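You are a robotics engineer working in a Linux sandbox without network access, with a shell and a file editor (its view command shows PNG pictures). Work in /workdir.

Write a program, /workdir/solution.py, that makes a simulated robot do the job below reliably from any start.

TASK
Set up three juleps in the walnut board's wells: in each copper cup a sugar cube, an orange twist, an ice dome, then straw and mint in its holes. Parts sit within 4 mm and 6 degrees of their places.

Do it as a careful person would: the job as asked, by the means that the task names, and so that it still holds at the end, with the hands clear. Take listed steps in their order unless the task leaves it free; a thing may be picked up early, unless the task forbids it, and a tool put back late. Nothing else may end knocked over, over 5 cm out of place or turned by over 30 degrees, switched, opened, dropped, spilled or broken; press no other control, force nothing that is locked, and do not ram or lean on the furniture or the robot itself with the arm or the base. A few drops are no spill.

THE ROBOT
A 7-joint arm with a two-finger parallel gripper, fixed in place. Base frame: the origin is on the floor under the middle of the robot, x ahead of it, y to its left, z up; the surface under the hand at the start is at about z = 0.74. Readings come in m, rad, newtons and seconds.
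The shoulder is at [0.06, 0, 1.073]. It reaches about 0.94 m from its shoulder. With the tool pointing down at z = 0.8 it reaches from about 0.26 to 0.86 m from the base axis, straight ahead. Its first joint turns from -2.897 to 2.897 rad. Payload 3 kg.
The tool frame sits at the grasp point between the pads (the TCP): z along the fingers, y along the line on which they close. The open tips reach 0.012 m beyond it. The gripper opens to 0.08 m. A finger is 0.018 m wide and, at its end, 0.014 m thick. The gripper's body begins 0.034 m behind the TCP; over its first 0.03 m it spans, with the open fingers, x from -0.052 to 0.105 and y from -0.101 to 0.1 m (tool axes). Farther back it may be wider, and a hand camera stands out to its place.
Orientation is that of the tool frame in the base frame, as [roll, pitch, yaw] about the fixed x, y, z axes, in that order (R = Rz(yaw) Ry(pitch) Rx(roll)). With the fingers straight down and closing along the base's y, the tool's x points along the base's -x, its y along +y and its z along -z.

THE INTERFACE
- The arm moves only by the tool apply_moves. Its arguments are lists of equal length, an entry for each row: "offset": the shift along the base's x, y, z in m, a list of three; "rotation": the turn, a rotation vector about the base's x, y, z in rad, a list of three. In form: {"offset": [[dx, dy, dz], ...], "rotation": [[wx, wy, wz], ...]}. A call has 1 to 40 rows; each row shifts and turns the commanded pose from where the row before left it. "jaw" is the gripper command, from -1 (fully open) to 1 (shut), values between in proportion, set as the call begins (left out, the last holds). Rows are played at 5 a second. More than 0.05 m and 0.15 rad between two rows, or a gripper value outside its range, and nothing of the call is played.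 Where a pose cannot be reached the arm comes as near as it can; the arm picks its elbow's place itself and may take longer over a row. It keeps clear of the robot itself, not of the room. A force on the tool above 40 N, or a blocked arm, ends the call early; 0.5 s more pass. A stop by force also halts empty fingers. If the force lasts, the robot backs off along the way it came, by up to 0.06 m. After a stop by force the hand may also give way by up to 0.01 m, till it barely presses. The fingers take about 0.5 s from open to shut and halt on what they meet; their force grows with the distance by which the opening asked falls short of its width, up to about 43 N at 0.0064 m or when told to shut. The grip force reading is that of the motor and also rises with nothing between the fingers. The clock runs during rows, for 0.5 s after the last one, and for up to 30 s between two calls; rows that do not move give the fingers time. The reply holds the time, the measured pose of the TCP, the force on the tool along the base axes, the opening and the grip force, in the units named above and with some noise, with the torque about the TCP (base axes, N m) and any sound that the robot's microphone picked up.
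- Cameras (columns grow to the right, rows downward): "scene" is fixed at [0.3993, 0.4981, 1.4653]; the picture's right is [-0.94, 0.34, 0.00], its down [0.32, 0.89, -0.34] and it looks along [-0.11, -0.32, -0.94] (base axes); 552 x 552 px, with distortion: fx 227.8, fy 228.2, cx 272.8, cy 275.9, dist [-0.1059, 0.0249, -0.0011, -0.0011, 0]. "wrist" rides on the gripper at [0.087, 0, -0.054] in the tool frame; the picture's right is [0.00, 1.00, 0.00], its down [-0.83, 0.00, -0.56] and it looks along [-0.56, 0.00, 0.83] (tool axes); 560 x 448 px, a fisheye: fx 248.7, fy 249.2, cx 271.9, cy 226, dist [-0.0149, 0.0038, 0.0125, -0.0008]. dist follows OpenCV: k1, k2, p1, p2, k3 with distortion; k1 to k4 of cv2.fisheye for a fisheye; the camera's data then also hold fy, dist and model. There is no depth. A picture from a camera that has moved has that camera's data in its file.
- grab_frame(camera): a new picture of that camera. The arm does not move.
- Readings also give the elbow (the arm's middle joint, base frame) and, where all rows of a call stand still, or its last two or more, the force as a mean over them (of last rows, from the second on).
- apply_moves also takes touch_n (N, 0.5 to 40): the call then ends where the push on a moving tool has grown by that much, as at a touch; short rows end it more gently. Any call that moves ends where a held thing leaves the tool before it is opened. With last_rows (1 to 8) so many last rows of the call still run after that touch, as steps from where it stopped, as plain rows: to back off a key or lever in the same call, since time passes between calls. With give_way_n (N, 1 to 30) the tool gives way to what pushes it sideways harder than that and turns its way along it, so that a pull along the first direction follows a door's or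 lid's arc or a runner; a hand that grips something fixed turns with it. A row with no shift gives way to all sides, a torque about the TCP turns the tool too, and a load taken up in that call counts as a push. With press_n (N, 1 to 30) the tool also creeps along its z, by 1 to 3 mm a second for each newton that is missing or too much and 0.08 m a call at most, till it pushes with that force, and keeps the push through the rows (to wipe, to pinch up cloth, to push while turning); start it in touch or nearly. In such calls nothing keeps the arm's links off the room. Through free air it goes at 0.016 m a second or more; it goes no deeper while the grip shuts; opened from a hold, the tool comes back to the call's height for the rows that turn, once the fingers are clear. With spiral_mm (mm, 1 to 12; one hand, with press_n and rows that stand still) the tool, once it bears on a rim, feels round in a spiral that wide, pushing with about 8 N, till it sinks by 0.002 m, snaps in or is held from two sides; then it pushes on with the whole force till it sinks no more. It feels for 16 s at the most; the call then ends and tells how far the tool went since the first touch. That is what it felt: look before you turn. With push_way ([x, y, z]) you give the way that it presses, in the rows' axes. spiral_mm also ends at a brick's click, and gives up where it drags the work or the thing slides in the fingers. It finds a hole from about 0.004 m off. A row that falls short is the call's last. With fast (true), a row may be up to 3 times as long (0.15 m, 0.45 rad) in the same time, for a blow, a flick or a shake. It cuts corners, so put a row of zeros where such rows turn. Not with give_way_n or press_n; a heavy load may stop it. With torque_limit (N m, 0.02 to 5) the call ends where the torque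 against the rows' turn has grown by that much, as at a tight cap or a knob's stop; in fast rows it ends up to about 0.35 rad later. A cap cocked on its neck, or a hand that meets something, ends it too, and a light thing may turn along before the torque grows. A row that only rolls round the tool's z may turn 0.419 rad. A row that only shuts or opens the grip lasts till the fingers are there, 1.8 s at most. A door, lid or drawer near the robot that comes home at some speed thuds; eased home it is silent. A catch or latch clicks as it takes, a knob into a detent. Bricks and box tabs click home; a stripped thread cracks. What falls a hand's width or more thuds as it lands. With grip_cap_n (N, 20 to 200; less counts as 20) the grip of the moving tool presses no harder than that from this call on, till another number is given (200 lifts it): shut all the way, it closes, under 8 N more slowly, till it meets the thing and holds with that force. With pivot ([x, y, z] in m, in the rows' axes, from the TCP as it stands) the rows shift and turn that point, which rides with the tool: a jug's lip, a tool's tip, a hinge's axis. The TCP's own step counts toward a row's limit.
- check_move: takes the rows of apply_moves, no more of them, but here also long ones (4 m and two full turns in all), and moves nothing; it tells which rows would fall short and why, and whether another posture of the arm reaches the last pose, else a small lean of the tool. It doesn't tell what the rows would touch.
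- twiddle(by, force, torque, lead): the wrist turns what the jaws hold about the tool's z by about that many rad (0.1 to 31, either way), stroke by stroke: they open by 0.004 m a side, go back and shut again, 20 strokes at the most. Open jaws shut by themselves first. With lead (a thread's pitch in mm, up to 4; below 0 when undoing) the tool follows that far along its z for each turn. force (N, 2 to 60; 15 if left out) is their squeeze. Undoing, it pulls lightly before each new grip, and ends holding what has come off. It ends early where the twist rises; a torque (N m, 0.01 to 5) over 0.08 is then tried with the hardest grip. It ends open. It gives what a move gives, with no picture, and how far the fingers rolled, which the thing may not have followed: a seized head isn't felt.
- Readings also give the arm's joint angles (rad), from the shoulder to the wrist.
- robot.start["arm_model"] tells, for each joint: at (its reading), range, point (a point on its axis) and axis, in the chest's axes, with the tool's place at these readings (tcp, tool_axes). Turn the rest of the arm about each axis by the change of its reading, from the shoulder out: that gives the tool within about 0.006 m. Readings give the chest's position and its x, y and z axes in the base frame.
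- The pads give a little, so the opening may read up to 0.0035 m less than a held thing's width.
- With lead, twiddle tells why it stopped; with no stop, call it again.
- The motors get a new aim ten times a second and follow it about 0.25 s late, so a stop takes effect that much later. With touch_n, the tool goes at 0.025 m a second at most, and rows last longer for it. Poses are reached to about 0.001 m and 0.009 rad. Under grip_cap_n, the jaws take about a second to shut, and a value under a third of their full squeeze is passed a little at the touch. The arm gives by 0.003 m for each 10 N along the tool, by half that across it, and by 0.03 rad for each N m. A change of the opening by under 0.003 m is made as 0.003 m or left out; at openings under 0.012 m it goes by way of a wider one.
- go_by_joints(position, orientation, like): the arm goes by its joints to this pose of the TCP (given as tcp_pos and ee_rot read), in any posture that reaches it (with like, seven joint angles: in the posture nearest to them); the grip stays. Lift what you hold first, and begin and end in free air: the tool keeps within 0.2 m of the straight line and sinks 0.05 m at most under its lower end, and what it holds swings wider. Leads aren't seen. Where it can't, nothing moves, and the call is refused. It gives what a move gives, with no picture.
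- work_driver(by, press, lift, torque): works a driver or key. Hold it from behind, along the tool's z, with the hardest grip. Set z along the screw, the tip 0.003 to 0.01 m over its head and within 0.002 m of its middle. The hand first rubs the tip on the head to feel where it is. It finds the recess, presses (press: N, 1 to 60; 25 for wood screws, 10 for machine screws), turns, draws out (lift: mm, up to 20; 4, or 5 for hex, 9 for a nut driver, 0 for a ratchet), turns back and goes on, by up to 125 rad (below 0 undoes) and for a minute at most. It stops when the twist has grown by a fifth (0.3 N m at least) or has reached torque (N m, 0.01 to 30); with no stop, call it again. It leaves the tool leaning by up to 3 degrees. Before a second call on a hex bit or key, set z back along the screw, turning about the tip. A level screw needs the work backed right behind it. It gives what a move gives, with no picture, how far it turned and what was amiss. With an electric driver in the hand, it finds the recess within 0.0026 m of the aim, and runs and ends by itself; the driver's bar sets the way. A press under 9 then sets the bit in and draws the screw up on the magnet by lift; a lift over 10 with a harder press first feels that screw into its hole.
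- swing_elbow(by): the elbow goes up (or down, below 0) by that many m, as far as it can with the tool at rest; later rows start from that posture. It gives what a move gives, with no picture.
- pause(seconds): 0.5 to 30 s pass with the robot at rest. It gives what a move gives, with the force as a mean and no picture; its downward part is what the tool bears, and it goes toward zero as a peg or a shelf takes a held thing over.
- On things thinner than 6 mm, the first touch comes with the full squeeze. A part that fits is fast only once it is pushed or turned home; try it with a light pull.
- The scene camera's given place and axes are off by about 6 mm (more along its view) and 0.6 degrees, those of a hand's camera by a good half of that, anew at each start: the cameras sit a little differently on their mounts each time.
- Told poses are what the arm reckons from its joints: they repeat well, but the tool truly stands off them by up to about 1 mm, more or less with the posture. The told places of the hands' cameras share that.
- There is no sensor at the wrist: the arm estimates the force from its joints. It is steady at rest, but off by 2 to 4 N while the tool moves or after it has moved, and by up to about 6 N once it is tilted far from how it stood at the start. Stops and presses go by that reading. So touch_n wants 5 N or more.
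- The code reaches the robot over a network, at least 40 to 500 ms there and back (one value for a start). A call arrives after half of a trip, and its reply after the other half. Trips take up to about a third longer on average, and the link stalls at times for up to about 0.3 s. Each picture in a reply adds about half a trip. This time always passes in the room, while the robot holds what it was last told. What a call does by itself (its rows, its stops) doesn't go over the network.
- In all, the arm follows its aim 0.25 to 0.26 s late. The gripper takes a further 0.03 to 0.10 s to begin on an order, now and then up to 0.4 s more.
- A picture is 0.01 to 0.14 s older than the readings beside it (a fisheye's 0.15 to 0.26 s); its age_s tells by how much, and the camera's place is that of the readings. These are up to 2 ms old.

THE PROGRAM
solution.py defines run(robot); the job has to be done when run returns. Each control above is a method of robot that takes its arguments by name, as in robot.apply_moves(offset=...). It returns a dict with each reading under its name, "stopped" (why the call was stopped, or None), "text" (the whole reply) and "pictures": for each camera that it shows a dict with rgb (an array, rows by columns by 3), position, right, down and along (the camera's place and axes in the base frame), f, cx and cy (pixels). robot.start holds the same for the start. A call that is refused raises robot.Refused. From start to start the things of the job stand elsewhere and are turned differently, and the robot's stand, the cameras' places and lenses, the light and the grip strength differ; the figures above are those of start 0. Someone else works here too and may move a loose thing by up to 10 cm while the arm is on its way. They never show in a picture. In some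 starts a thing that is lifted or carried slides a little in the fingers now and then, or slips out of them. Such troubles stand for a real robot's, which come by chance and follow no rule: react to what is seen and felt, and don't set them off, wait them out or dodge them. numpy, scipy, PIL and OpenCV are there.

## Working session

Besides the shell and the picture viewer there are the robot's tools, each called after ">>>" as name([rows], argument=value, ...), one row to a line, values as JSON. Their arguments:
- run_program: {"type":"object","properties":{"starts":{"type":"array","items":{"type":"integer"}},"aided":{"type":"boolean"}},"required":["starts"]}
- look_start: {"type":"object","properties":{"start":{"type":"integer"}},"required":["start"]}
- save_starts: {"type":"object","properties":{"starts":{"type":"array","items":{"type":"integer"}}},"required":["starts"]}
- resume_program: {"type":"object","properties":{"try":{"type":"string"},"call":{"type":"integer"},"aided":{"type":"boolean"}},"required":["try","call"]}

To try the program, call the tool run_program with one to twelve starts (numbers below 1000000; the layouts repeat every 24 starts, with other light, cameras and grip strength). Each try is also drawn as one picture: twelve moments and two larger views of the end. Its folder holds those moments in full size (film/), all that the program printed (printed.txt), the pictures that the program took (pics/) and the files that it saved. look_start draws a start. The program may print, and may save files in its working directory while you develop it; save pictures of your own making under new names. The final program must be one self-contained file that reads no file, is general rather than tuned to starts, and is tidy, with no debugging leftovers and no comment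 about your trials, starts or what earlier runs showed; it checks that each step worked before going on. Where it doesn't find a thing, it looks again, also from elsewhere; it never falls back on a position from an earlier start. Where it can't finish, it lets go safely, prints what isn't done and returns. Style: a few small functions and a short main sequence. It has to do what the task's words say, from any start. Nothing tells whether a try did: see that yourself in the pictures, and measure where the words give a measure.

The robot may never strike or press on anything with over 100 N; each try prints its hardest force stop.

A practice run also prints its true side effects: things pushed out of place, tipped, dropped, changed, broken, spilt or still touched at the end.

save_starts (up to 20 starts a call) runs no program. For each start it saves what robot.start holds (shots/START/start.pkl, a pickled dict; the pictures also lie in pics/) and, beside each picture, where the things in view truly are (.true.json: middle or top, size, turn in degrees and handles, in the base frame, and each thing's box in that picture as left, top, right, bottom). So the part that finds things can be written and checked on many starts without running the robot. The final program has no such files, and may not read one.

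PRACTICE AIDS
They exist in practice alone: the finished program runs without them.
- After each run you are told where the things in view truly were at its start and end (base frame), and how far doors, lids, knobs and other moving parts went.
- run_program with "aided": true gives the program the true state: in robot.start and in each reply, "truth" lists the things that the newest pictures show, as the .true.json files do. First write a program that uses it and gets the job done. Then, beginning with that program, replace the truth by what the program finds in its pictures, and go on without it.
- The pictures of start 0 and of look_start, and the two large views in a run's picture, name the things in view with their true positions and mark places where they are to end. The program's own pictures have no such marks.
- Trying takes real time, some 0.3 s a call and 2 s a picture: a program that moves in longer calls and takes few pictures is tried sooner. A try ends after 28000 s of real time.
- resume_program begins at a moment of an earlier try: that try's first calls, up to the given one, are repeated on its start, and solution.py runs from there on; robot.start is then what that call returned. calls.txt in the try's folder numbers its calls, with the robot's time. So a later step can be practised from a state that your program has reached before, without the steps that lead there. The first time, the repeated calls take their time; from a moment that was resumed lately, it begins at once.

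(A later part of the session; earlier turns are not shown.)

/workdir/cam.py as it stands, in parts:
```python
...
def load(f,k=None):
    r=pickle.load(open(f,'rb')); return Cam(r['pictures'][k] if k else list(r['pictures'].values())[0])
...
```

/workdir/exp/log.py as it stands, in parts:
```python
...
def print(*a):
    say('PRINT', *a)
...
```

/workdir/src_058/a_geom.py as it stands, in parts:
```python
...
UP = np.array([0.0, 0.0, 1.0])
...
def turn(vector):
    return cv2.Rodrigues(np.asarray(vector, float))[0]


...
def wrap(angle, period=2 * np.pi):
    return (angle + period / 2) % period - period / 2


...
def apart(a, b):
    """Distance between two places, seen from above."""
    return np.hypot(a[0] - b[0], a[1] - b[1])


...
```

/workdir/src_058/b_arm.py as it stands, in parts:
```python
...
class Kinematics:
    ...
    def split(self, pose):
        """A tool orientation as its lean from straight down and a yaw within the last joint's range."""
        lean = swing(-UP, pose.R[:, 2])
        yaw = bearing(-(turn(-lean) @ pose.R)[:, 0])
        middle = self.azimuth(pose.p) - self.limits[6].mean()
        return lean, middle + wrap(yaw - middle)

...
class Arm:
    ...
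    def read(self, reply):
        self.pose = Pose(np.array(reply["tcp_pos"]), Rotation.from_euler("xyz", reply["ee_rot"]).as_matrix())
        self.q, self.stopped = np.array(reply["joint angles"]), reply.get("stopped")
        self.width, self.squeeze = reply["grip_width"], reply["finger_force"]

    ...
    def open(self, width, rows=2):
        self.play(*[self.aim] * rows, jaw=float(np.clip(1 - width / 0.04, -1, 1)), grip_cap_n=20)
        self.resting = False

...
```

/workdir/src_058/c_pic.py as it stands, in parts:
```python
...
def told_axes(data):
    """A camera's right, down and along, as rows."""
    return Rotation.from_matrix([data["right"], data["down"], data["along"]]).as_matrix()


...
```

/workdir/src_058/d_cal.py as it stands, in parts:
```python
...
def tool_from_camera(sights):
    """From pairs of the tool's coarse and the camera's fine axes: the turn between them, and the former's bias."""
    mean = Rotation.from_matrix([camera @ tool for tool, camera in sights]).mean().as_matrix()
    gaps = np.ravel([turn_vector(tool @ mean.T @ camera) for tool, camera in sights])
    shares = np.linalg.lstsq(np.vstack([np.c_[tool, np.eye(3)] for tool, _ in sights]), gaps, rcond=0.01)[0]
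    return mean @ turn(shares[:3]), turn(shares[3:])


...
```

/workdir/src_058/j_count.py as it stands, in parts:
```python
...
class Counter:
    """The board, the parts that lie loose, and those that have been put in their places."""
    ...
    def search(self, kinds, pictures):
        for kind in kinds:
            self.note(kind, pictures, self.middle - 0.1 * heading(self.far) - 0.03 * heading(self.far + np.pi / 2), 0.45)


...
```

```bash
cd /workdir; cat > t170.py <<'E'
import glob,re,collections
tab=collections.OrderedDict()
for d in sorted(glob.glob('runs/0[3-5]*_start*')):
    try: L=open(d+'/log.txt').read().split('\n')
    except: continue
    held=None
    for l in L:
        if 'FIT' in l: step=l
        if 'held drop_in' in l and 'twist' in step: held=l
        if 'see orange twist' in l and held:
            m=re.search(r'tilt (\d+)',l)
            if m: tab.setdefault(d[5:8],[]).append(int(m.group(1)))
            held=None
for k,v in tab.items(): print(k,len(v),[x for x in v if x>5])
E
python3 t170.py; cat src/h_plan.py
```

```text
051 21 []
055 36 [60, 43, 60]
059 35 [60, 60, 60, 60, 73]


# ------------------------------------------------------------------ choosing a grip

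def tips(pose):
    """The corners of the fingertips, seen along the line on which they close."""
    return pose([[-PAD[0], 0, FINGERTIP], [PAD[0], 0, FINGERTIP]])


def grasp_on(kind, tilt, yaw):
    """The tool's pose in a part's frame. Leaves, and things taken aslant, are held nearer to the fingertips."""
    if kind in (CUBE, TWIST):
        return Pose((kind.grip - PAD[2] + (0.004 if kind is CUBE else 0.008) * abs(tilt)) * UP, facing(yaw, tilt)).backed(PAD[2])
    return Pose(kind.grip * UP, facing(yaw, tilt)).backed(0.004 * (kind is MINT or abs(tilt) > 0.5))


def girth(part, tool):
    """How wide a part is between the pads of a tool at this pose. A stalk's crown is a little flattened."""
    return part.kind.width * (1 - 0.2 * (part.kind is MINT) * (part.way @ tool.R[:, 1]) ** 2)


def crown_grasps(stalk):
    """Tool poses that take a lying stalk by its leaves from any side, with the fingers beside its stem,
    each with a cost for how near to the pads' edges it holds them."""
    crown, options = stalk.pose(CROWN * UP), []
    for yaw, tilt, roll in product(ALL_ROUND, np.outer([1, -1], [0.04, 0.12, 0.2, 0.32, 0.5, 0.75]).flat, (0.0, 0.2, -0.2)):
        R = facing(yaw, tilt) @ turn([roll, 0.0, 0.0])
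        if stalk.way @ R[:, 2] < -0.8:
            continue
        stem = np.outer(np.linspace(-0.06, -0.01, 26), stalk.way @ R)
        stem = stem[np.abs(stem[:, 1]) > 0.012]
        for aside, depth in product((0.0, 0.005, -0.005, 0.0085, -0.0085), (0.001, 0.0065, 0.01)):
            pose = Pose(crown - R @ [aside, 0.0, depth], R)
            beside = np.maximum(np.abs(stem[:, 0] + aside) - PAD[0], stem[:, 2] + depth - FINGERTIP)
            if (beside[np.abs(stem[:, 1]) < 0.036] > STEM_RADIUS + 0.0007).all():
                options.append((pose, 0.5 * abs(roll) + 80 * abs(aside) + 100 * depth + 3 * (abs(aside) + depth > 0.0135)))
    return options


def side_grasps(part):
    """Tool poses that take a fallen cup or dome across its axis."""
    return [(part.pose @ grasp_on(part.kind, tilt, yaw), 0.0)
            for tilt, yaw in product(np.outer([1, -1], [1.0, 1.3, 1.6, 1.9, 2.2]).flat, part.kind.sides)]


def parting(kind):
    """The opening that lets go of a part."""
    return kind.opening if kind in (CUP, DOME, MINT) else kind.width + 0.005


def release_pose(kind, seat, grasp):
    """The tool's pose for letting go of a part over its seat, the fingertips just clear of the cup or the straw."""
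    pose = seat @ grasp
    if kind is STRAW:
        return pose.shifted(UP * max(seat.p[2] + STRAW.grip - 0.003 - pose.p[2], 0.0))
    if kind is CUP or (kind is MINT and abs(pose.R[:, 0] @ seat.R[:, 0]) > 0.99):
        return pose
    top = seat.p[2] + (STICK + 0.003 if kind is MINT else CUP_HEIGHT - kind.seat[2] + 0.0015)
    return pose.shifted(UP * (top - tips(pose)[:, 2].min()))


def clear_of_counter(pose, opening):
    """The tool's pose, raised if the hand would touch the counter at this opening."""
    return pose.shifted(UP * max(COUNTER + 0.002 - pose(hand_skin(opening))[:, 2].min(), 0.0))


def sight_line(grasp):
    """Points between the camera and the foot of a held stick, in the tool frame."""
    return np.linspace(LENS, grasp.inverse()(0.03 * UP), 40)[:-4]


class Planner:
    """Weighs tool poses by the room round the hand and by the arm's reach."""
    LIMIT = 11.0

    def __init__(self, joints, relief):
        self.joints, self.relief, self.shunned = joints, relief, []

    def cost(self, pose, hand):
        lean = np.arccos(np.clip(-pose.R[2, 2], -1, 1))
        if lean > 1.55:
            return np.inf
        failed = sum(np.linalg.norm(pose.p - other.p) < 0.012 and np.abs(pose.R - other.R).max() < 0.4
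                     for other in self.shunned)
        return max(self.relief.fine(pose(hand)), self.relief.fine(pose.backed(0.04)(hand))) + 0.3 * lean ** 2 + 3 * failed

    def strain(self, pose, rise):
        """The cost of reaching a pose, and the same pose this much higher, with the arm."""
        postures = []
        for near in (pose, pose.backed(0.03), pose.shifted(rise * UP)):
            postures.append(self.joints.solve(near))
            if postures[-1] is None:
                return np.inf
        forearm = self.joints.forearm(postures[0])
        return self.relief.fine(forearm) + 0.3 * self.relief.fine(forearm - 0.03 * UP) + self.joints.unease(postures[0])

    def costs(self, poses, hand, rise=0.025):
        """The cost of each pose; those out of reach, and those much worse than the best, count as impossible."""
        costs, best = np.array([self.cost(pose, hand) for pose in poses]), np.inf
        for k in np.argsort(costs):
            costs[k] += self.strain(poses[k], rise) if costs[k] < min(self.LIMIT, best + 4) else np.inf
            best = min(best, costs[k])
        return np.where(costs < self.LIMIT, costs, np.inf)

    def best(self, options, opening):
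        """The least cost among poses that each bring a cost of their own, and the pose that has it."""
        hand, best = hand_skin(opening), (np.inf, None)
        for pose, cost in sorted(options, key=lambda option: option[1]):
            for weigh in (lambda: self.cost(pose, hand), lambda: self.strain(pose, 0.02)):
                cost += weigh() if cost < min(best[0], self.LIMIT) else np.inf
            if cost < min(best[0], self.LIMIT):
                best = (cost, pose)
        return best

    def grasp(self, part, seat, at_pick, at_seat):
        """The cost of the best way to take a part to its seat, the grasp, and the seat's turn that goes with it,
        given what else stands about at either end."""
        kind, best = part.kind, (np.inf, None, 0.0)
        yaws, rise = np.array(kind.sides), 0.07 if kind in (DOME, STRAW, MINT) else 0.025
        spin = np.abs(wrap(yaws[:, None] - yaws))
        alike = part.fallen | (np.abs(wrap(spin, 2 * np.pi / kind.turns)) < 1e-6)
        turning = np.where(alike, 0.0 if kind.turns == ROUND else 0.3 * (spin > 0.1), np.inf)
        picking, seating = self.among(at_pick), self.among(at_seat)
        for rank, tilt in enumerate(kind.tilts):
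            grasps = [grasp_on(kind, tilt, yaw) for yaw in yaws]
            slant = 0.15 * rank + 1.5 * (kind in (CUBE, TWIST) and rank > 0)
            if slant < best[0]:
                pick = picking.costs([part.pose @ grasp for grasp in grasps], hand_skin(kind.opening)) + slant
                if pick.min() < best[0]:
                    hand = np.vstack([hand_skin(parting(kind))] + [sight_line(grasps[0])] * (kind is MINT))
                    total = pick[:, None] + turning + seating.costs([release_pose(kind, seat, g) for g in grasps], hand, rise)
                    i, j = np.unravel_index(total.argmin(), total.shape)
                    best = min(best, (total[i, j], grasps[i], yaws[j] - yaws[i]), key=lambda option: option[0])
        return best

    def stirring(self, seat, tilt):
        """The least cost of stirring round a seat with a stalk that is held at this tilt, and the tool's axes for it."""
        grasps = [grasp_on(MINT, tilt, yaw) for yaw in ALL_ROUND]
        roaming = np.vstack([hand_skin(MINT.width) + way @ grasps[0].R for way in 0.016 * circle(4)])
        costs = self.costs([seat @ grasp for grasp in grasps], roaming, 0.11)
        return costs.min(), seat.R @ grasps[costs.argmin()].R

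    def poker(self, stalk, seat):
        """The cost of the best way to take a stalk and stir round a seat with it, the grasp, and the tool's axes there."""
        best = (np.inf, None, None)
        for tilt in (0.75, 0.62, 0.9, 1.1):
            grasps = [grasp_on(MINT, tilt, yaw) for yaw in ALL_ROUND]
            pick = self.costs([stalk.pose @ grasp for grasp in grasps], hand_skin(MINT.opening)) + tilt
            if pick.min() < best[0]:
                work, axes = self.stirring(seat, tilt)
                best = min(best, (pick.min() + work, grasps[pick.argmin()], axes), key=lambda option: option[0])
        return best

    def raking(self, stalk):
        """The cost and the way of a thin tip that takes a lying stalk to where its leaves are easy to grip.
        The tip pushes it backward by its head, or rolls it round its foot by its neck."""
        start = Pose(at_height(stalk.foot, 0.0), turn(bearing(stalk.way) * UP))
        lying, bends = start.inverse() @ stalk.pose, np.array([0.35, 0.7, 1.1])
        body, head, neck = lying(skin(MINT, 0.003)), lying(STICK * UP) - 0.01 * UP, lying(0.085 * UP) - 0.006 * UP
        grips = [(start.inverse() @ pose, cost) for pose, cost in crown_grasps(stalk) if cost < 0.8][::7]
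        fouled, best = self.relief.fouls(start(body)), (np.inf, [])
        for touch, gap, moves in ((head, [0.0045, 0, 0], product((0.04, 0.08), (0, *bends[:2], *-bends[:2]))),
                                  (neck, [0, -0.008, 0], product([0], bends)), (neck, [0, 0.008, 0], product([0], -bends))):
            work = self.stirring(Pose(start(touch + gap), np.eye(3)), 0.75)[0]
            for back, angle in moves:
                frames = [start @ Pose(-share * back * heading(share * angle / 2), turn(share * angle * UP))
                          for share in np.linspace(0, 1, 7)]
                way = [start(touch + gap)] + [frame(touch) for frame in frames]
                cost = (0.5 * (work + self.relief.fine(np.array(way))) + 10 * back * abs(angle)
                        + 10 * (max(self.relief.fouls(frame(body)) for frame in frames) - fouled)
                        + 5 * np.mean(~self.relief.counter[self.relief.cells(frames[-1](body))]))
                if cost < best[0]:
                    grip = self.best([(frames[-1] @ pose, own) for pose, own in grips], MINT.opening)[0]
                    best = min(best, (cost + min(grip, self.LIMIT), way), key=lambda option: option[0])
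        return best

    def among(self, parts):
        """A planner for which these parts stand about."""
        planner = copy(self)
        planner.relief = copy(self.relief).stand(parts)
        return planner
```

```bash
cd /workdir; cat dev.py | head -70; grep -l "held drop_in" runs/*/log.txt | cut -c6-8 | uniq -c | tr '\n' ' '; python3 - <<'E'
import pickle
L=pickle.load(open('runs/059_start145/log.pkl','rb'))
f=[f for f in L['frames'] if f['load']=='orange twist'][-1]
print({k:v for k,v in f.items() if k not in('truth','cam')}); print([t for t in f['truth'] if 'twist' in t['name']][:1]); print(f['cam'].keys())
E
```

```text
import glob,pickle,time,sys
exec(''.join(open(f).read() for f in sorted(glob.glob('/workdir/src/*.py'))))
COUNTER=0.74
def loadset(s,mount=None):
    d=pickle.load(open(f'/workdir/data/s{s}.pkl','rb'))
    if mount is None:
        try: mount=pickle.load(open('/workdir/data/mounts.pkl','rb'))[s]
        except Exception: mount=np.zeros(6)
    white=white_of([v['pic'] for v in d['views']])
    P=[Picture(v['pic'],Pose(v['p'],v['R']),v['width'],mount,white) for v in d['views']]
    return P,d
def truth(d,name): return [t for t in d['truth'] if name in t['name']]
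def save(f,im): cv2.imwrite('/workdir/v/'+f,np.clip(im,0,255).astype(np.uint8)[...,::-1] if im.ndim==3 else np.clip(im,0,255).astype(np.uint8))
def tile(ims,cols):
    ims=list(ims)
    while len(ims)%cols: ims.append(np.zeros_like(ims[0]))
    return np.vstack([np.hstack(ims[i:i+cols]) for i in range(0,len(ims),cols)])
np.set_printoptions(linewidth=170,suppress=True,precision=2)
class Run:
    def __init__(s,name):
        s.dir=glob.glob(f'/workdir/runs/{name}*')[0] if '_' not in name else '/workdir/runs/'+name
        s.L=pickle.load(open(s.dir+'/log.pkl','rb')); s.F=s.L['frames']
        names=sorted(glob.glob(s.dir+'/pics/*_wrist.png'),key=lambda n:int(n.split('/')[-1].split('_')[0]))[1:]
        for f,n in zip(s.F,names): f['file']=n
    def rgb(s,f): return cv2.imread(f['file'])[...,::-1]
    def pic(s,f): return Picture({**f['cam'],'rgb':s.rgb(f)},Pose(f['p'],f['R']),f['width'],s.L['mount'],s.L['white'])
    def sel(s,tag=None,kind=None,well=None): return [f for f in s.F if (tag is None or f['tag']==tag) and (kind is None or f['step'] and kind in f['step'][0]) and (well is None or f['step'] and f['step'][1]==well)]
def label(im,t):
    im=np.ascontiguousarray(im).astype(np.uint8); cv2.putText(im,str(t),(3,13),0,0.45,(255,255,0),1); return im
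NM={'cup':CUP,'cube':CUBE,'twist':TWIST,'dome':DOME,'straw':STRAW,'mint':MINT,'board':BOARD}
def true_part(t):
    k=next((k for n,k in NM.items() if n in t['name'] and 'block' not in t['name']),None)
    if k is None: return None
    return Part(k,np.array(t['centre'])-UP*(k.outline[-1][0]/2 if k.outline else 0.011),np.radians(t['yaw']))
def relief_of(r):
    rel=Relief.__new__(Relief); rel.grid=Grid(r.L['middle'],0.8,0.002); rel.fixed=r.L['fixed']; return rel
import os
def scene(s):
    f=f'/workdir/data/scene{s}.pkl'
    if os.path.exists(f): d=pickle.load(open(f,'rb'))
    else:
        r=Run(sorted(os.path.basename(os.path.dirname(x)) for x in glob.glob(f'/workdir/runs/*_start{s}/log.pkl'))[-1])
        P=[r.pic(f) for f in r.F if not f['step']][-31:]; o,n=r.L['middle'],r.L['far']; mid=o-0.1*heading(n)-0.03*heading(n+np.pi/2)
        parts=[(k.name,f.pose.p,f.pose.R) for k in KINDS for f in find(k,P,mid,0.45)[:3]]
        d=dict(o=o,n=n,parts=parts,points=surfaces(P),plain=plain_marble(P,o),start=r.L['start']); pickle.dump(d,open(f,'wb'))
    parts=[]
    for name,p,R in d['parts']:
        q=Part([k for k in KINDS if k.name==name][0],p); q.pose=Pose(p,R); parts.append(q)
    return d,parts
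ALL=[72,73,74,3,100,101,102,103,104,105,106,107,108,109,110,111,16,17,18,19,20,21,22,23]
def sweep_of(s):
    d,parts=scene(s); r=Run(os.path.basename(d['run'])); r.L['mount']=d['mount']
    return [r.pic(f) for f in r.F if f['tag']=='survey'][-31:]
def ortho(P,mid,far,reach,cell,z=COUNTER+0.01):
    n=int(reach/cell); v,u=np.mgrid[-n:n,-n:n]*cell
    pts=np.float32(at_height(mid,z)+u[...,None]*heading(far-np.pi/2)-v[...,None]*heading(far))
    tot=w=0
    for p in P:
        px,wt=p.view_of(pts); wt=(wt/20)**6
        tot=tot+p.at(np.float32(p.rgb),px)*wt[...,None]; w=w+wt
    return tot/(w[...,None]+1e-20)
      6 039      11 043       6 047       4 048       4 049       4 050       8 051      12 055      12 059 {'call': 618, 'p': array([0.2912, 0.5859, 0.8601]), 'R': array([[-0.7034242 ,  0.71074404, -0.00610733],
       [ 0.71077028,  0.70339823, -0.00604421],
       [ 0.        , -0.00859255, -0.99996308]]), 'width': 0.0145, 'tag': 'drop_in', 'step': ('orange twist', 0), 'load': 'orange twist', 'held': (array([0.00043775, 0.        , 0.01730197]), array([[-0.99999694,  0.        , -0.00247365],
       [ 0.        ,  1.        ,  0.        ],
       [ 0.00247365,  0.        , -0.99999694]]))}
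[{'name': 'orange twist', 'centre': [0.353, 0.522, 0.763], 'size': [0.024, 0.016, 0.014], 'yaw': -45.0, 'tilt': 0, 'foot_top_z': [0.756, 0.77]}]
dict_keys(['position', 'right', 'down', 'along', 'f', 'cx', 'cy', 'fy', 'dist', 'model', 'age_s'])
```

```bash
cd /workdir; cat src/f_peek.py src/h_push.py
```

```text
# ------------------------------------------------------------------ looking into a cup

# Places and directions on a cup's floor are complex numbers. An edge model lists places, heights and normals.

def cube_edges():
    points, normals = rectangle(CUBE_SIDE / 2, CUBE_SIDE / 2, 0.001)
    return points @ [1, 1j, 0], np.full(len(points), CUBE_SIDE), normals @ [1, 1j, 0]


def twist_edges(roll=0.0):
    """The edges of the coiled peel that show from above, when it has rolled this far round its axis."""
    radius, pitch, band, first, last = 0.0072, 0.00925, 0.0074, -0.1, 12.1

    def along(angle):
        return pitch * (angle - (first + last) / 2) / (2 * np.pi)

    rim, flat, across = np.arange(first, last, 0.14), np.arange(-1, 6) * np.pi - roll, np.linspace(-0.35, 0.35, 6) * band
    lines = np.r_[first, last, flat[(flat > first + 0.3) & (flat < last - 0.3)]]
    rim = rim[np.abs(np.sin(rim + roll)) > 0.55]
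    angle = np.r_[rim, rim, np.repeat(lines, len(across))]
    x = along(angle) + np.r_[np.repeat([-band / 2, band / 2], len(rim)), np.tile(across, len(lines))]
    normals = np.r_[np.tile(radius * np.sin(rim + roll) + 0.5j * pitch / np.pi, 2), np.full(len(lines) * len(across), 1j)]
    above = np.arange(3)[:, None] * 2 * np.pi + (-angle - roll) % (2 * np.pi) - roll
    hidden = ((above > first) & (above < last) & (np.abs(along(above) - x) < band / 2 + 0.001)).any(0)
    shown = ~hidden | (np.sin(angle + roll) > -0.15)
    return ((x + 1j * radius * np.cos(angle + roll))[shown], radius * (1 + np.sin(angle + roll))[shown],
            (normals / np.abs(normals))[shown])


class Peek:
    """A cup's floor as one picture shows it: the edges on it with their doubled angles, and how grey it is."""

    def __init__(self, picture, floor):
        self.grid, self.lens = Grid(np.zeros(2), 0.033, 0.0003), floor.inverse()(picture.place)
        pixels = picture.pixels(floor(self.grid.points(0.0)))
        tones = cv2.remap(np.float32(picture.rgb), pixels, None, cv2.INTER_CUBIC) @ [[1, 6, 0], [1, -6, -6], [1, 0, 6]]
        dx, dy = (ndimage.gaussian_filter(tones, (1.1, 1.1, 0), order=order) for order in ((0, 1, 0), (1, 0, 0)))
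        edges = ((dx + 1j * dy) ** 2).sum(2)
        edges /= ndimage.gaussian_filter(np.abs(edges), 5) + 2 * np.median(np.abs(edges)) + 1e-6
        grey = ramp(ndimage.gaussian_filter(picture.at(picture.red, pixels), 2), 0.3, 0.05)
        self.layers = np.float32(np.dstack([edges.real, edges.imag, grey]))

    def at(self, places, heights):
        lens = complex(*self.lens[:2])
        seen = lens + (places - lens) * self.lens[2] / (self.lens[2] - heights)
        return Picture.at(self.layers, self.grid.cells(np.stack([seen.real, seen.imag], -1)))

    def score(self, model, places, yaws, grey):
        """How well an edge model fits at these places and yaws, with a weight for being greyer than what is round it."""
        points, heights, normals = model
        turned = np.exp(1j * yaws)[:, None]
        found, wanted = self.at(places[:, None] + turned * points, heights), (turned * normals) ** 2
        inner, outer = (self.at(places[:, None] + turned * points[::4] * scale, heights[::4])[..., 2].mean(1)
                        for scale in (0.65, 1.3))
        return (np.sqrt(np.maximum(found[..., 0] * wanted.real + found[..., 1] * wanted.imag, 0.0)).mean(1)
                + grey * (inner - 0.5 * outer - 1))


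def match(peeks, model, grey):
    """The best score of an edge model on a cup's floor, with its place and yaw."""
    steps, around = np.arange(-0.018, 0.0181, 0.001), np.array(list(product((-1, 0, 1), repeat=3)))
    places, yaws = (grid.ravel() for grid in np.meshgrid(steps + 1j * steps[:, None], np.arange(-7, 8) * 0.12))
    inside = np.abs(places[:, None] + np.exp(1j * yaws)[:, None] * model[0][::5]).max(1) < CUP_INSIDE + 0.003
    places, yaws = places[inside], yaws[inside]
    for step in (0.5, 0.3, 0.2, 0.12, 0.07, 0.0):
        scores = np.mean([peek.score(model, places, yaws, grey) for peek in peeks], axis=0)
        top = np.argsort(-scores)[:int(60 * step) + 1]
        places = (places[top, None] + 0.001 * step * (around @ [1, 1j, 0])).ravel()
        yaws = (yaws[top, None] + 0.1 * step * around[:, 2]).ravel()
    return scores.max(), places[0], yaws[0]


def fit_in_cup(kind, pictures, floor):
    """The cube or twist that lies on a cup's floor."""
    model, grey = (cube_edges(), 0.5) if kind is CUBE else (twist_edges(), 0.0)
    score, place, yaw = match([Peek(picture, floor) for picture in pictures], model, grey)
    return Part(kind, floor([place.real, place.imag, 0.0]), bearing(floor.R[:, 0]) + yaw, quality=score)


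# ------------------------------------------------------------------ planning nudges

# A footprint holds a part's corners, counter-clockwise, and how far from its middle its weight rests.
FOOTPRINTS = {CUBE.name: (0.0075 * np.array([1 + 1j, -1 + 1j, -1 - 1j, 1 - 1j]), 0.0125),
              TWIST.name: (0.001 * np.array([12.5 + 7.5j, -12.5 + 7.5j, -9.5 - 7.5j, 9.5 - 7.5j]), 0.011)}


def outside(corners, points):
    """How far points lie outside convex outlines."""
    outward = -1j * np.exp(1j * np.angle(np.roll(corners, -1, -1) - corners))
    return ((points[..., None] - corners) / outward).real.max(-1)


def picked(values, by):
    """Along the last axis, the value for which by is least."""
    return np.take_along_axis(values, by.argmin(-1)[..., None], -1)[..., 0]


def nearest(corners, points):
    """The places on outlines that are nearest to points."""
    sides = np.roll(corners, -1, -1) - corners
    spots = corners + sides * np.clip(((points[..., None] - corners) / sides).real, 0, 1)
    return picked(spots, np.abs(spots - points[..., None]))


class Nudger:
    """Plans pushes with a stalk's tip in a cup, and learns from them how far the tip is from where it should be.
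    A state is an array of places and one of yaws, with a column for each part."""

    def __init__(self, kinds, goals, dice):
        self.shapes, self.spreads = (np.array([FOOTPRINTS[kind.name][k] for kind in kinds]) for k in (0, 1))
        self.periods, self.goals, self.dice = np.array([2 * np.pi / kind.turns for kind in kinds]), goals, dice
        self.offsets = self.scatter(0.0014, 400)

    def scatter(self, size, count):
        return size * (self.dice.normal(size=count) + 1j * self.dice.normal(size=count))

    def corners(self, places, yaws):
        return places[..., None] + np.exp(1j * yaws)[..., None] * self.shapes

    def misses(self, state, goals):
        """How far each part is from a goal, in shares of the 4 mm and 6 degrees that are allowed."""
        return np.hypot(np.abs(state[0] - goals[0]) / 0.004, wrap(state[1] - goals[1], self.periods) / np.radians(6))

    def badness(self, state):
        corners = self.corners(*state)
        rims = np.concatenate([corners, (corners + np.roll(corners, 1, -1)) / 2], -1)
        overlap = -outside(corners[..., ::-1, None, :], rims).min((-2, -1)) if len(self.shapes) > 1 else 0.0
        cornered = 2.5 * ramp(np.abs(state[0]), 0.0102, 0.0135)
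        return (np.hypot(self.misses(state, self.goals), 0.5) + cornered).sum(-1) + np.maximum(overlap, 0.0) / 0.0008

    def blocked(self, state, spots):
        """How likely a tip that comes down at these spots is to land on something."""
        gap = outside(self.corners(*state), spots[..., None]).min(-1) - STEM_RADIUS
        return np.maximum(ramp(gap, 0.0008, -0.0004), 0.5 * ramp(np.abs(spots) + STEM_RADIUS - CUP_INSIDE, 0.0, 0.002))

    def pushed(self, state, starts, ends):
        """The states after these strokes, and how much of each is left when it jams a part against the wall."""
        places, yaws = (np.tile(values, (len(starts), 1)) for values in state)
        tips, steps = starts, (ends - starts) / 24
        for _ in range(24):
            corners = self.corners(places, yaws)
            touch, outermost = nearest(corners, tips[:, None]), picked(corners, -np.abs(corners))
            gap = touch - tips[:, None]
            for spot, way, depth in ((touch - places, gap, STEM_RADIUS - np.abs(gap)),
                                     (outermost - places, -outermost, np.abs(outermost) - CUP_INSIDE)):
                way = way / (np.abs(way) + 1e-9)
                lever = (spot.conjugate() * way).imag / self.spreads
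                share = np.maximum(depth, 0.0) / (1 + lever ** 2)
                places, yaws = places + share * way, yaws + share * lever / self.spreads
            tips = tips + steps * (np.abs(gap).min(1) > 0.001)
        return (places, yaws), np.abs(ends - tips)

    def outcomes(self, state, starts, ends):
        after, jam = self.pushed(state, starts, ends)
        return self.badness(after) + jam / 0.001 + 15 * np.abs(ends - starts)

    def strokes(self, state, count):
        """Strokes that begin in a free spot and end against a part."""
        starts = CUP_INSIDE * np.sqrt(self.dice.random(20 * count)) * np.exp(2j * np.pi * self.dice.random(20 * count))
        ends = starts + self.dice.uniform(0.002, 0.013, 20 * count) * np.exp(2j * np.pi * self.dice.random(20 * count))
        useful = (self.blocked(state, starts) < 0.1) & (outside(self.corners(*state), ends[:, None]).min(1) < STEM_RADIUS)
        return starts[useful][:count], ends[useful][:count]

    def plan(self, state):
        """The start and end of the stroke that does most good, with the next one in mind."""
        starts, ends = self.strokes(state, 2500)
        costs = self.outcomes(state, starts, ends) + 3 * self.blocked(state, starts[:, None] + self.scatter(
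            self.offsets.std() / 1.4, 40)).mean(1)
        kept = np.r_[np.argsort(costs)[:110], :40]
        starts, ends = (spots[kept] - self.offsets.mean() for spots in (starts, ends))
        costs = (self.outcomes(state, *((spots[:, None] + self.offsets[:16]).ravel() for spots in (starts, ends)))
                 .reshape(-1, 16).mean(1) + 3 * self.blocked(state, starts[:, None] + self.offsets).mean(1))
        if costs.min() > self.badness(state) - 0.03 * self.misses(state, self.goals).max() ** 2:
            afters = self.pushed(state, starts + self.offsets.mean(), ends + self.offsets.mean())[0]
            costs[self.misses(afters, state).max(1) < 0.6] += 3.0
            for k in np.r_[np.argsort(costs)[:6], len(costs) - 12:len(costs)]:
                after = afters[0][k], afters[1][k]
                costs[k] -= max(self.badness(after) - self.outcomes(after, *self.strokes(after, 400)).min(), 0.0)
        return starts[costs.argmin()], ends[costs.argmin()]

    def learn(self, before, start, end, after):
        """Takes in what a stroke did; end is None where the tip landed on something."""
        landed = self.blocked(before, start + self.offsets)
        if end is None:
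            weights = landed + 0.05
        else:
            misses = self.misses(self.pushed(before, start + self.offsets, end + self.offsets)[0], after)
            weights = (1.1 - landed) / (1 + (misses ** 2).sum(1) / 0.35 ** 2) ** 2
        self.offsets = self.dice.choice(self.offsets, 400, p=weights / weights.sum()) + self.scatter(0.0004, 400)
```

```bash
cd /workdir; cat > t171.py <<'E'
from dev import *
rows=[]
for d in sorted(glob.glob('runs/0[345]*_start*')):
    if 'held drop_in' not in open(d+'/log.txt').read(): continue
    try: L=pickle.load(open(d+'/log.pkl','rb'))
    except Exception: continue
    F=L['frames']
    for i,f in enumerate(F):
        if f['load']=='orange twist' and f['tag'].endswith('drop_in') and i+1<len(F) and F[i+1]['load'] is None:
            tw=[t for t in f['truth'] if 'twist' in t['name'] and np.linalg.norm(np.array(t['centre'])-f['p'])<0.02]
            if not tw: continue
            tw=tw[0]; c0=np.array(tw['centre'])
            aft=None
            for g in F[i+1:i+5]:
                a=[t for t in g['truth'] if 'twist' in t['name'] and apart(t['centre'],c0)<0.03]
                if a: aft=a[0]; G=g; break
            if aft is None: continue
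            cup=[t for t in G['truth']+f['truth'] if 'cup' in t['name'] and apart(t['centre'],c0)<0.03]
            cube=[t for t in G['truth']+f['truth'] if 'cube' in t['name'] and apart(t['centre'],c0)<0.04]
            pre=[t for g in F[max(0,i-400):i] for t in g['truth'] if 'cube' in t['name'] and apart(t['centre'],c0)<0.04 and t['centre'][2]<0.77]
            if not cup: continue
            A=turn(np.radians(tw['yaw'])*UP); cc=np.array(cup[0]['centre'])
            sg=np.sign(((c0-cc)@A)[1])
            A=A@np.diag([sg,sg,1])
            Rt=told_axes(f['cam']).T@tool_from_camera(L['sights'])[0] if L.get('sights') else f['R']
            Rw=Rt@f['held'][1]; lv=(Rw[:,2]@A)[:2]*1e3; tl=(-Rt[:,2]@A)[:2]*1e3
            off=((c0-f['p'])@A)*1e3
            rows.append((aft['tilt'],d[5:],tw['tilt'],((c0-cc)@A)[:2]*1e3,((np.array(aft['centre'])-c0)@A)[:2]*1e3,wrap(aft['yaw']-tw['yaw'],360),((np.array(pre[-1]['centre'])-cc)@A)[:2]*1e3 if pre else np.zeros(2),lv,tl,off,f['width']*1e3,(Rt[:,0]@A)[0]))
for r in sorted(rows,key=lambda r:-r[0])[:46]:
    print('%3d %-13s t%d at %5.1f %5.1f moved %5.1f %5.1f yaw %3d cube %5.1f %5.1f lev %5.1f %5.1f tool %6.1f %5.1f off %4.1f %4.1f %4.1f w %.1f %2.0f'%(r[0],r[1],r[2],*r[3],*r[4],r[5],*r[6],*r[7],*r[8],*r[9],r[10],r[11]))
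print(len(rows)); pickle.dump(rows,open('data/twdrop.pkl','wb'))
import collections; print(collections.Counter((r[1][:3],r[0]>5) for r in rows))
E
python3 t171.py
```

```text
Traceback (most recent call last):
  File "/workdir/t171.py", line 4, in <module>
    if 'held drop_in' not in open(d+'/log.txt').read(): continue
                             ~~~~^^^^^^^^^^^^^^
FileNotFoundError: [Errno 2] No such file or directory: 'runs/030_start48/log.txt'
```

```bash
cd /workdir; sed -i "s#    if 'held drop_in' not in open#    if not os.path.exists(d+'/log.txt') or 'held drop_in' not in open#" t171.py; python3 t171.py
```

```text
120 039_start74   t31 at   0.7  10.6 moved   8.5 -14.1 yaw  76 cube  -7.8   0.7 lev  -0.3  -0.4 tool   -3.5  -0.4 off -1.6  0.3 -10.6 w 13.0 -1
 90 043_start103  t0 at  -0.9   8.0 moved  -8.1  -4.9 yaw -12 cube   8.0   1.9 lev   1.6  -0.0 tool    2.0  -0.0 off  1.5 -0.8 -9.1 w 14.6 -1
 90 043_start111  t1 at  -0.8   9.0 moved  -6.1  -2.9 yaw -117 cube  10.0   0.8 lev   2.3  -1.2 tool    3.6  -1.2 off  0.4 -0.2 -7.1 w 14.4 -1
 90 047_start121  t1 at   2.1   9.2 moved   7.1 -11.3 yaw -106 cube -11.3  -1.4 lev  -1.8  -1.5 tool   -5.8  -1.5 off  2.1  0.4 -8.4 w 14.4 -1
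 74 043_start106  t0 at   1.2   9.9 moved  -1.9   1.2 yaw   1 cube   2.7  -2.4 lev  -3.9  -0.8 tool   -2.8  -0.8 off  1.3  0.2 -9.6 w 14.3 -1
 73 059_start154  t0 at  -0.0   8.1 moved   1.9  -1.2 yaw  -8 cube  -0.2 -10.0 lev   5.0   7.0 tool    4.7   7.0 off  1.6 -0.2 -6.9 w 15.0 -1
 60 043_start108  t0 at  -0.4   8.5 moved  -1.4  -0.1 yaw   6 cube  -0.2  -9.2 lev  -3.5   3.3 tool   -6.2   3.3 off  1.2 -0.6 -6.4 w 14.4 -1
 60 047_start132  t11 at   0.9  10.0 moved   0.3  -5.6 yaw  -4 cube   0.4  -8.5 lev  -3.7   1.0 tool   -1.6   1.0 off  2.3  0.1 -10.5 w 14.4  1
 60 050_start104  t27 at   3.6  10.1 moved   1.1  -4.0 yaw  -7 cube  -0.7  -8.0 lev  -1.0   2.9 tool    0.0   2.9 off  2.6 -0.4 -11.1 w 13.1 -1
 60 055_start107  t4 at   2.3   9.2 moved  -1.5  -2.8 yaw  -6 cube   1.2  -9.9 lev   0.2  -1.5 tool   -0.1  -1.5 off  3.7  0.1 -5.8 w 14.4  1
 60 055_start73   t0 at   0.7   9.2 moved   1.4  -4.2 yaw  -3 cube  -0.7  -9.2 lev  -1.0   4.3 tool   -3.4   4.2 off  1.1  0.4 -5.8 w 14.7 -1
 60 059_start144  t1 at   0.7   7.8 moved  -0.0  -2.8 yaw   0 cube  -0.0  -8.5 lev   2.3  -1.4 tool    2.4  -1.4 off  0.8 -0.6 -6.2 w 14.9 -1
 60 059_start145  t1 at   0.0   8.5 moved   0.0   1.4 yaw  -3 cube  -1.4  -8.5 lev   1.0   8.9 tool   -1.5   8.9 off  0.5 -0.8 -10.1 w 14.5 -1
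 60 059_start148  t1 at   0.6   8.5 moved  -0.7   0.8 yaw  -1 cube   0.1  -9.2 lev  -1.8  -6.7 tool   -7.7  -6.8 off  1.5 -0.2 -5.4 w 14.8 -1
 60 059_start150  t0 at  -1.7   9.1 moved  -2.1  -3.9 yaw   1 cube  -0.3  -9.0 lev   2.3  -1.2 tool    5.8  -1.3 off  1.8  0.3 -7.1 w 14.6 -1
 43 055_start119  t11 at  -0.8   9.0 moved   2.0   2.0 yaw  -4 cube  -1.1  -8.0 lev  -3.6  -1.5 tool   -7.4  -1.6 off  1.5 -0.3 -5.7 w 14.4 -1
 34 039_start72   t0 at  -3.0   9.8 moved   0.7   0.7 yaw   9 cube   0.8  -6.4 lev   0.2  -1.4 tool   -4.7  -1.4 off -2.9  1.0 -8.6 w 14.3 -1
 32 043_start107  t0 at   2.3  12.0 moved   1.3  -5.7 yaw  -3 cube   0.6  -6.4 lev   6.8   1.4 tool   11.7   1.4 off  4.4  0.2 -7.2 w 14.1  1
 29 050_start109  t18 at   2.8  13.2 moved  -9.3  -1.9 yaw  35 cube   1.2 -12.0 lev  -3.6  -4.2 tool   -5.2  -4.2 off  0.2  0.4 -8.7 w 14.3 -1
 28 043_start109  t0 at  -0.7  10.0 moved   0.1   1.4 yaw   1 cube   3.7   1.9 lev   1.6  -0.6 tool    1.3  -0.6 off  0.3  0.3 -7.5 w 14.7 -1
  0 039_start72   t0 at   1.2   9.9 moved  -1.4  -0.0 yaw  -2 cube  -6.3  -5.1 lev   0.1   0.2 tool    2.4   0.2 off  1.3  0.8 -7.3 w 14.3 -1
  0 039_start72   t0 at  -0.9  10.6 moved  -0.7  -0.7 yaw   2 cube   0.0   0.0 lev   0.8   0.2 tool   -2.1   0.1 off -1.4  0.9 -8.7 w 14.3 -1
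  0 039_start73   t0 at   0.0   9.9 moved  -0.0  -1.4 yaw  -4 cube  -0.7  -9.2 lev  -0.2   0.3 tool   -1.5   0.3 off -0.0 -0.1 -7.0 w 14.3 -1
  0 039_start73   t0 at   0.0   9.9 moved   0.0   0.0 yaw   0 cube   0.0  -8.5 lev  -0.5   0.3 tool    0.5   0.3 off  0.0  0.1 -7.7 w 14.3 -1
  0 039_start73   t0 at  -0.7   9.2 moved   0.0   0.0 yaw   0 cube  -0.7  -9.2 lev  -0.3  -0.2 tool   -3.1  -0.2 off -0.1 -0.4 -8.8 w 14.3 -1
  0 039_start74   t0 at  -0.0   8.5 moved   0.0   0.0 yaw   0 cube   0.7  -9.2 lev  -0.2   0.5 tool    1.4   0.5 off  0.1 -0.6 -7.2 w 14.3 -1
  0 039_start78   t0 at  -0.8  10.0 moved   0.0   0.0 yaw   1 cube  -0.2  -9.0 lev  -0.4   0.7 tool    0.7   0.7 off -3.0 -0.2 -7.8 w 14.8 -1
  0 039_start78   t0 at   0.2  10.0 moved  -1.0   0.0 yaw   0 cube   0.2  10.0 lev  -1.0  -0.4 tool   -1.6  -0.4 off -3.7 -0.1 -8.3 w 14.8 -1
  0 039_start79   t6 at   1.2   9.0 moved  -1.0  -1.0 yaw  -3 cube  -1.1  -8.0 lev  -0.1   0.2 tool    4.6   0.2 off  1.5 -0.5 -6.3 w 14.6 -1
  0 039_start79   t0 at   0.2  10.0 moved   1.0  -0.0 yaw   0 cube  -0.1  -8.0 lev   0.3   0.1 tool   -3.6   0.1 off  0.5 -0.3 -7.8 w 14.6 -1
  0 039_start81   t0 at   0.7   9.0 moved   0.0   0.0 yaw   0 cube   0.3  -9.0 lev   0.3   0.6 tool   -2.5   0.6 off  0.6  0.1 -9.0 w 14.5 -1
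  0 043_start100  t0 at   0.2  10.6 moved  -0.8  -0.6 yaw  -4 cube  -0.7  -8.5 lev   0.5  -1.4 tool   -2.5  -1.4 off  0.9 -0.5 -9.7 w 14.3 -1
  0 043_start100  t0 at  -0.7   8.6 moved  -0.8  -0.6 yaw   0 cube  -0.7  -8.5 lev  -3.4  -1.0 tool   -4.4  -1.0 off  2.4 -0.7 -6.8 w 14.3 -1
  0 043_start102  t0 at  -0.7   9.0 moved   0.0   0.0 yaw   2 cube  -0.3 -10.0 lev   0.8  -5.2 tool   -0.3  -5.2 off  1.9 -0.5 -8.9 w 14.0 -1
  0 043_start102  t0 at  -0.7  10.0 moved   0.0   0.0 yaw   1 cube  -3.2  -5.9 lev  -5.0  -3.0 tool  -10.1  -2.9 off  1.0 -0.4 -7.4 w 14.0 -1
  0 043_start102  t23 at  -0.7  10.0 moved  -0.1  -2.0 yaw  -1 cube  -0.4 -11.0 lev   3.9   2.0 tool    1.4   2.0 off -0.4 -0.5 -10.0 w 13.1 -1
  0 043_start103  t0 at   1.0   9.0 moved  -1.0   1.0 yaw   4 cube   1.0  -7.0 lev   3.1   1.6 tool    5.9   1.6 off  1.6 -0.8 -9.0 w 14.6 -1
  0 043_start103  t0 at   0.0  10.0 moved   0.0   0.0 yaw   0 cube  -0.0  -8.0 lev   1.4  -1.2 tool    5.5  -1.2 off  1.7  0.1 -8.7 w 14.6 -1
  0 043_start104  t0 at   0.1  10.2 moved   0.2  -1.0 yaw   1 cube  -0.4  -8.2 lev  -0.8  -4.1 tool    1.4  -4.1 off  2.9  0.4 -7.3 w 14.6 -1
  0 043_start104  t0 at   1.0  10.4 moved   0.4  -2.0 yaw   0 cube  -0.1 -10.2 lev  -0.0  -0.5 tool   -2.3  -0.5 off  2.6  0.1 -7.0 w 14.4 -1
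  0 043_start105  t0 at   0.7   9.0 moved   0.0   0.0 yaw   0 cube   1.3  -9.0 lev  -5.4  -4.0 tool  -11.5  -4.0 off  1.4 -0.6 -7.2 w 15.0 -1
  0 043_start105  t0 at   0.8  10.0 moved   0.0  -1.0 yaw  -4 cube  -2.9  -5.1 lev  -2.2  -3.1 tool   -6.9  -3.1 off  2.1  0.0 -8.9 w 15.0 -1
  0 043_start105  t0 at  -0.2  10.0 moved   0.0   0.0 yaw   0 cube   0.1  -8.0 lev  -1.9  -1.0 tool   -1.3  -1.0 off  2.3  0.1 -9.0 w 15.0 -1
  0 043_start106  t0 at  -1.8  10.3 moved  -1.4  -2.9 yaw   8 cube  -1.1  -8.9 lev   1.0  -2.5 tool   -0.9  -2.5 off -1.2  0.0 -7.1 w 14.4 -1
  0 043_start106  t0 at   0.2  10.0 moved   0.0   0.0 yaw   0 cube   3.7 -10.5 lev  -0.3   0.5 tool    1.6   0.5 off  1.9  0.1 -7.0 w 14.3 -1
  0 043_start107  t1 at   1.6  11.3 moved   2.7  -7.1 yaw  -8 cube   1.3  -4.3 lev   1.9   0.1 tool    5.9   0.1 off  4.1  0.6 -9.1 w 14.1  1
161
Counter({('055', False): 33, ('059', False): 30, ('043', False): 24, ('051', False): 21, ('047', False): 14, ('039', False): 11, ('043', True): 6, ('059', True): 5, ('048', False): 4, ('055', True): 3, ('039', True): 2, ('047', True): 2, ('049', False): 2, ('050', False): 2, ('050', True): 2})
```

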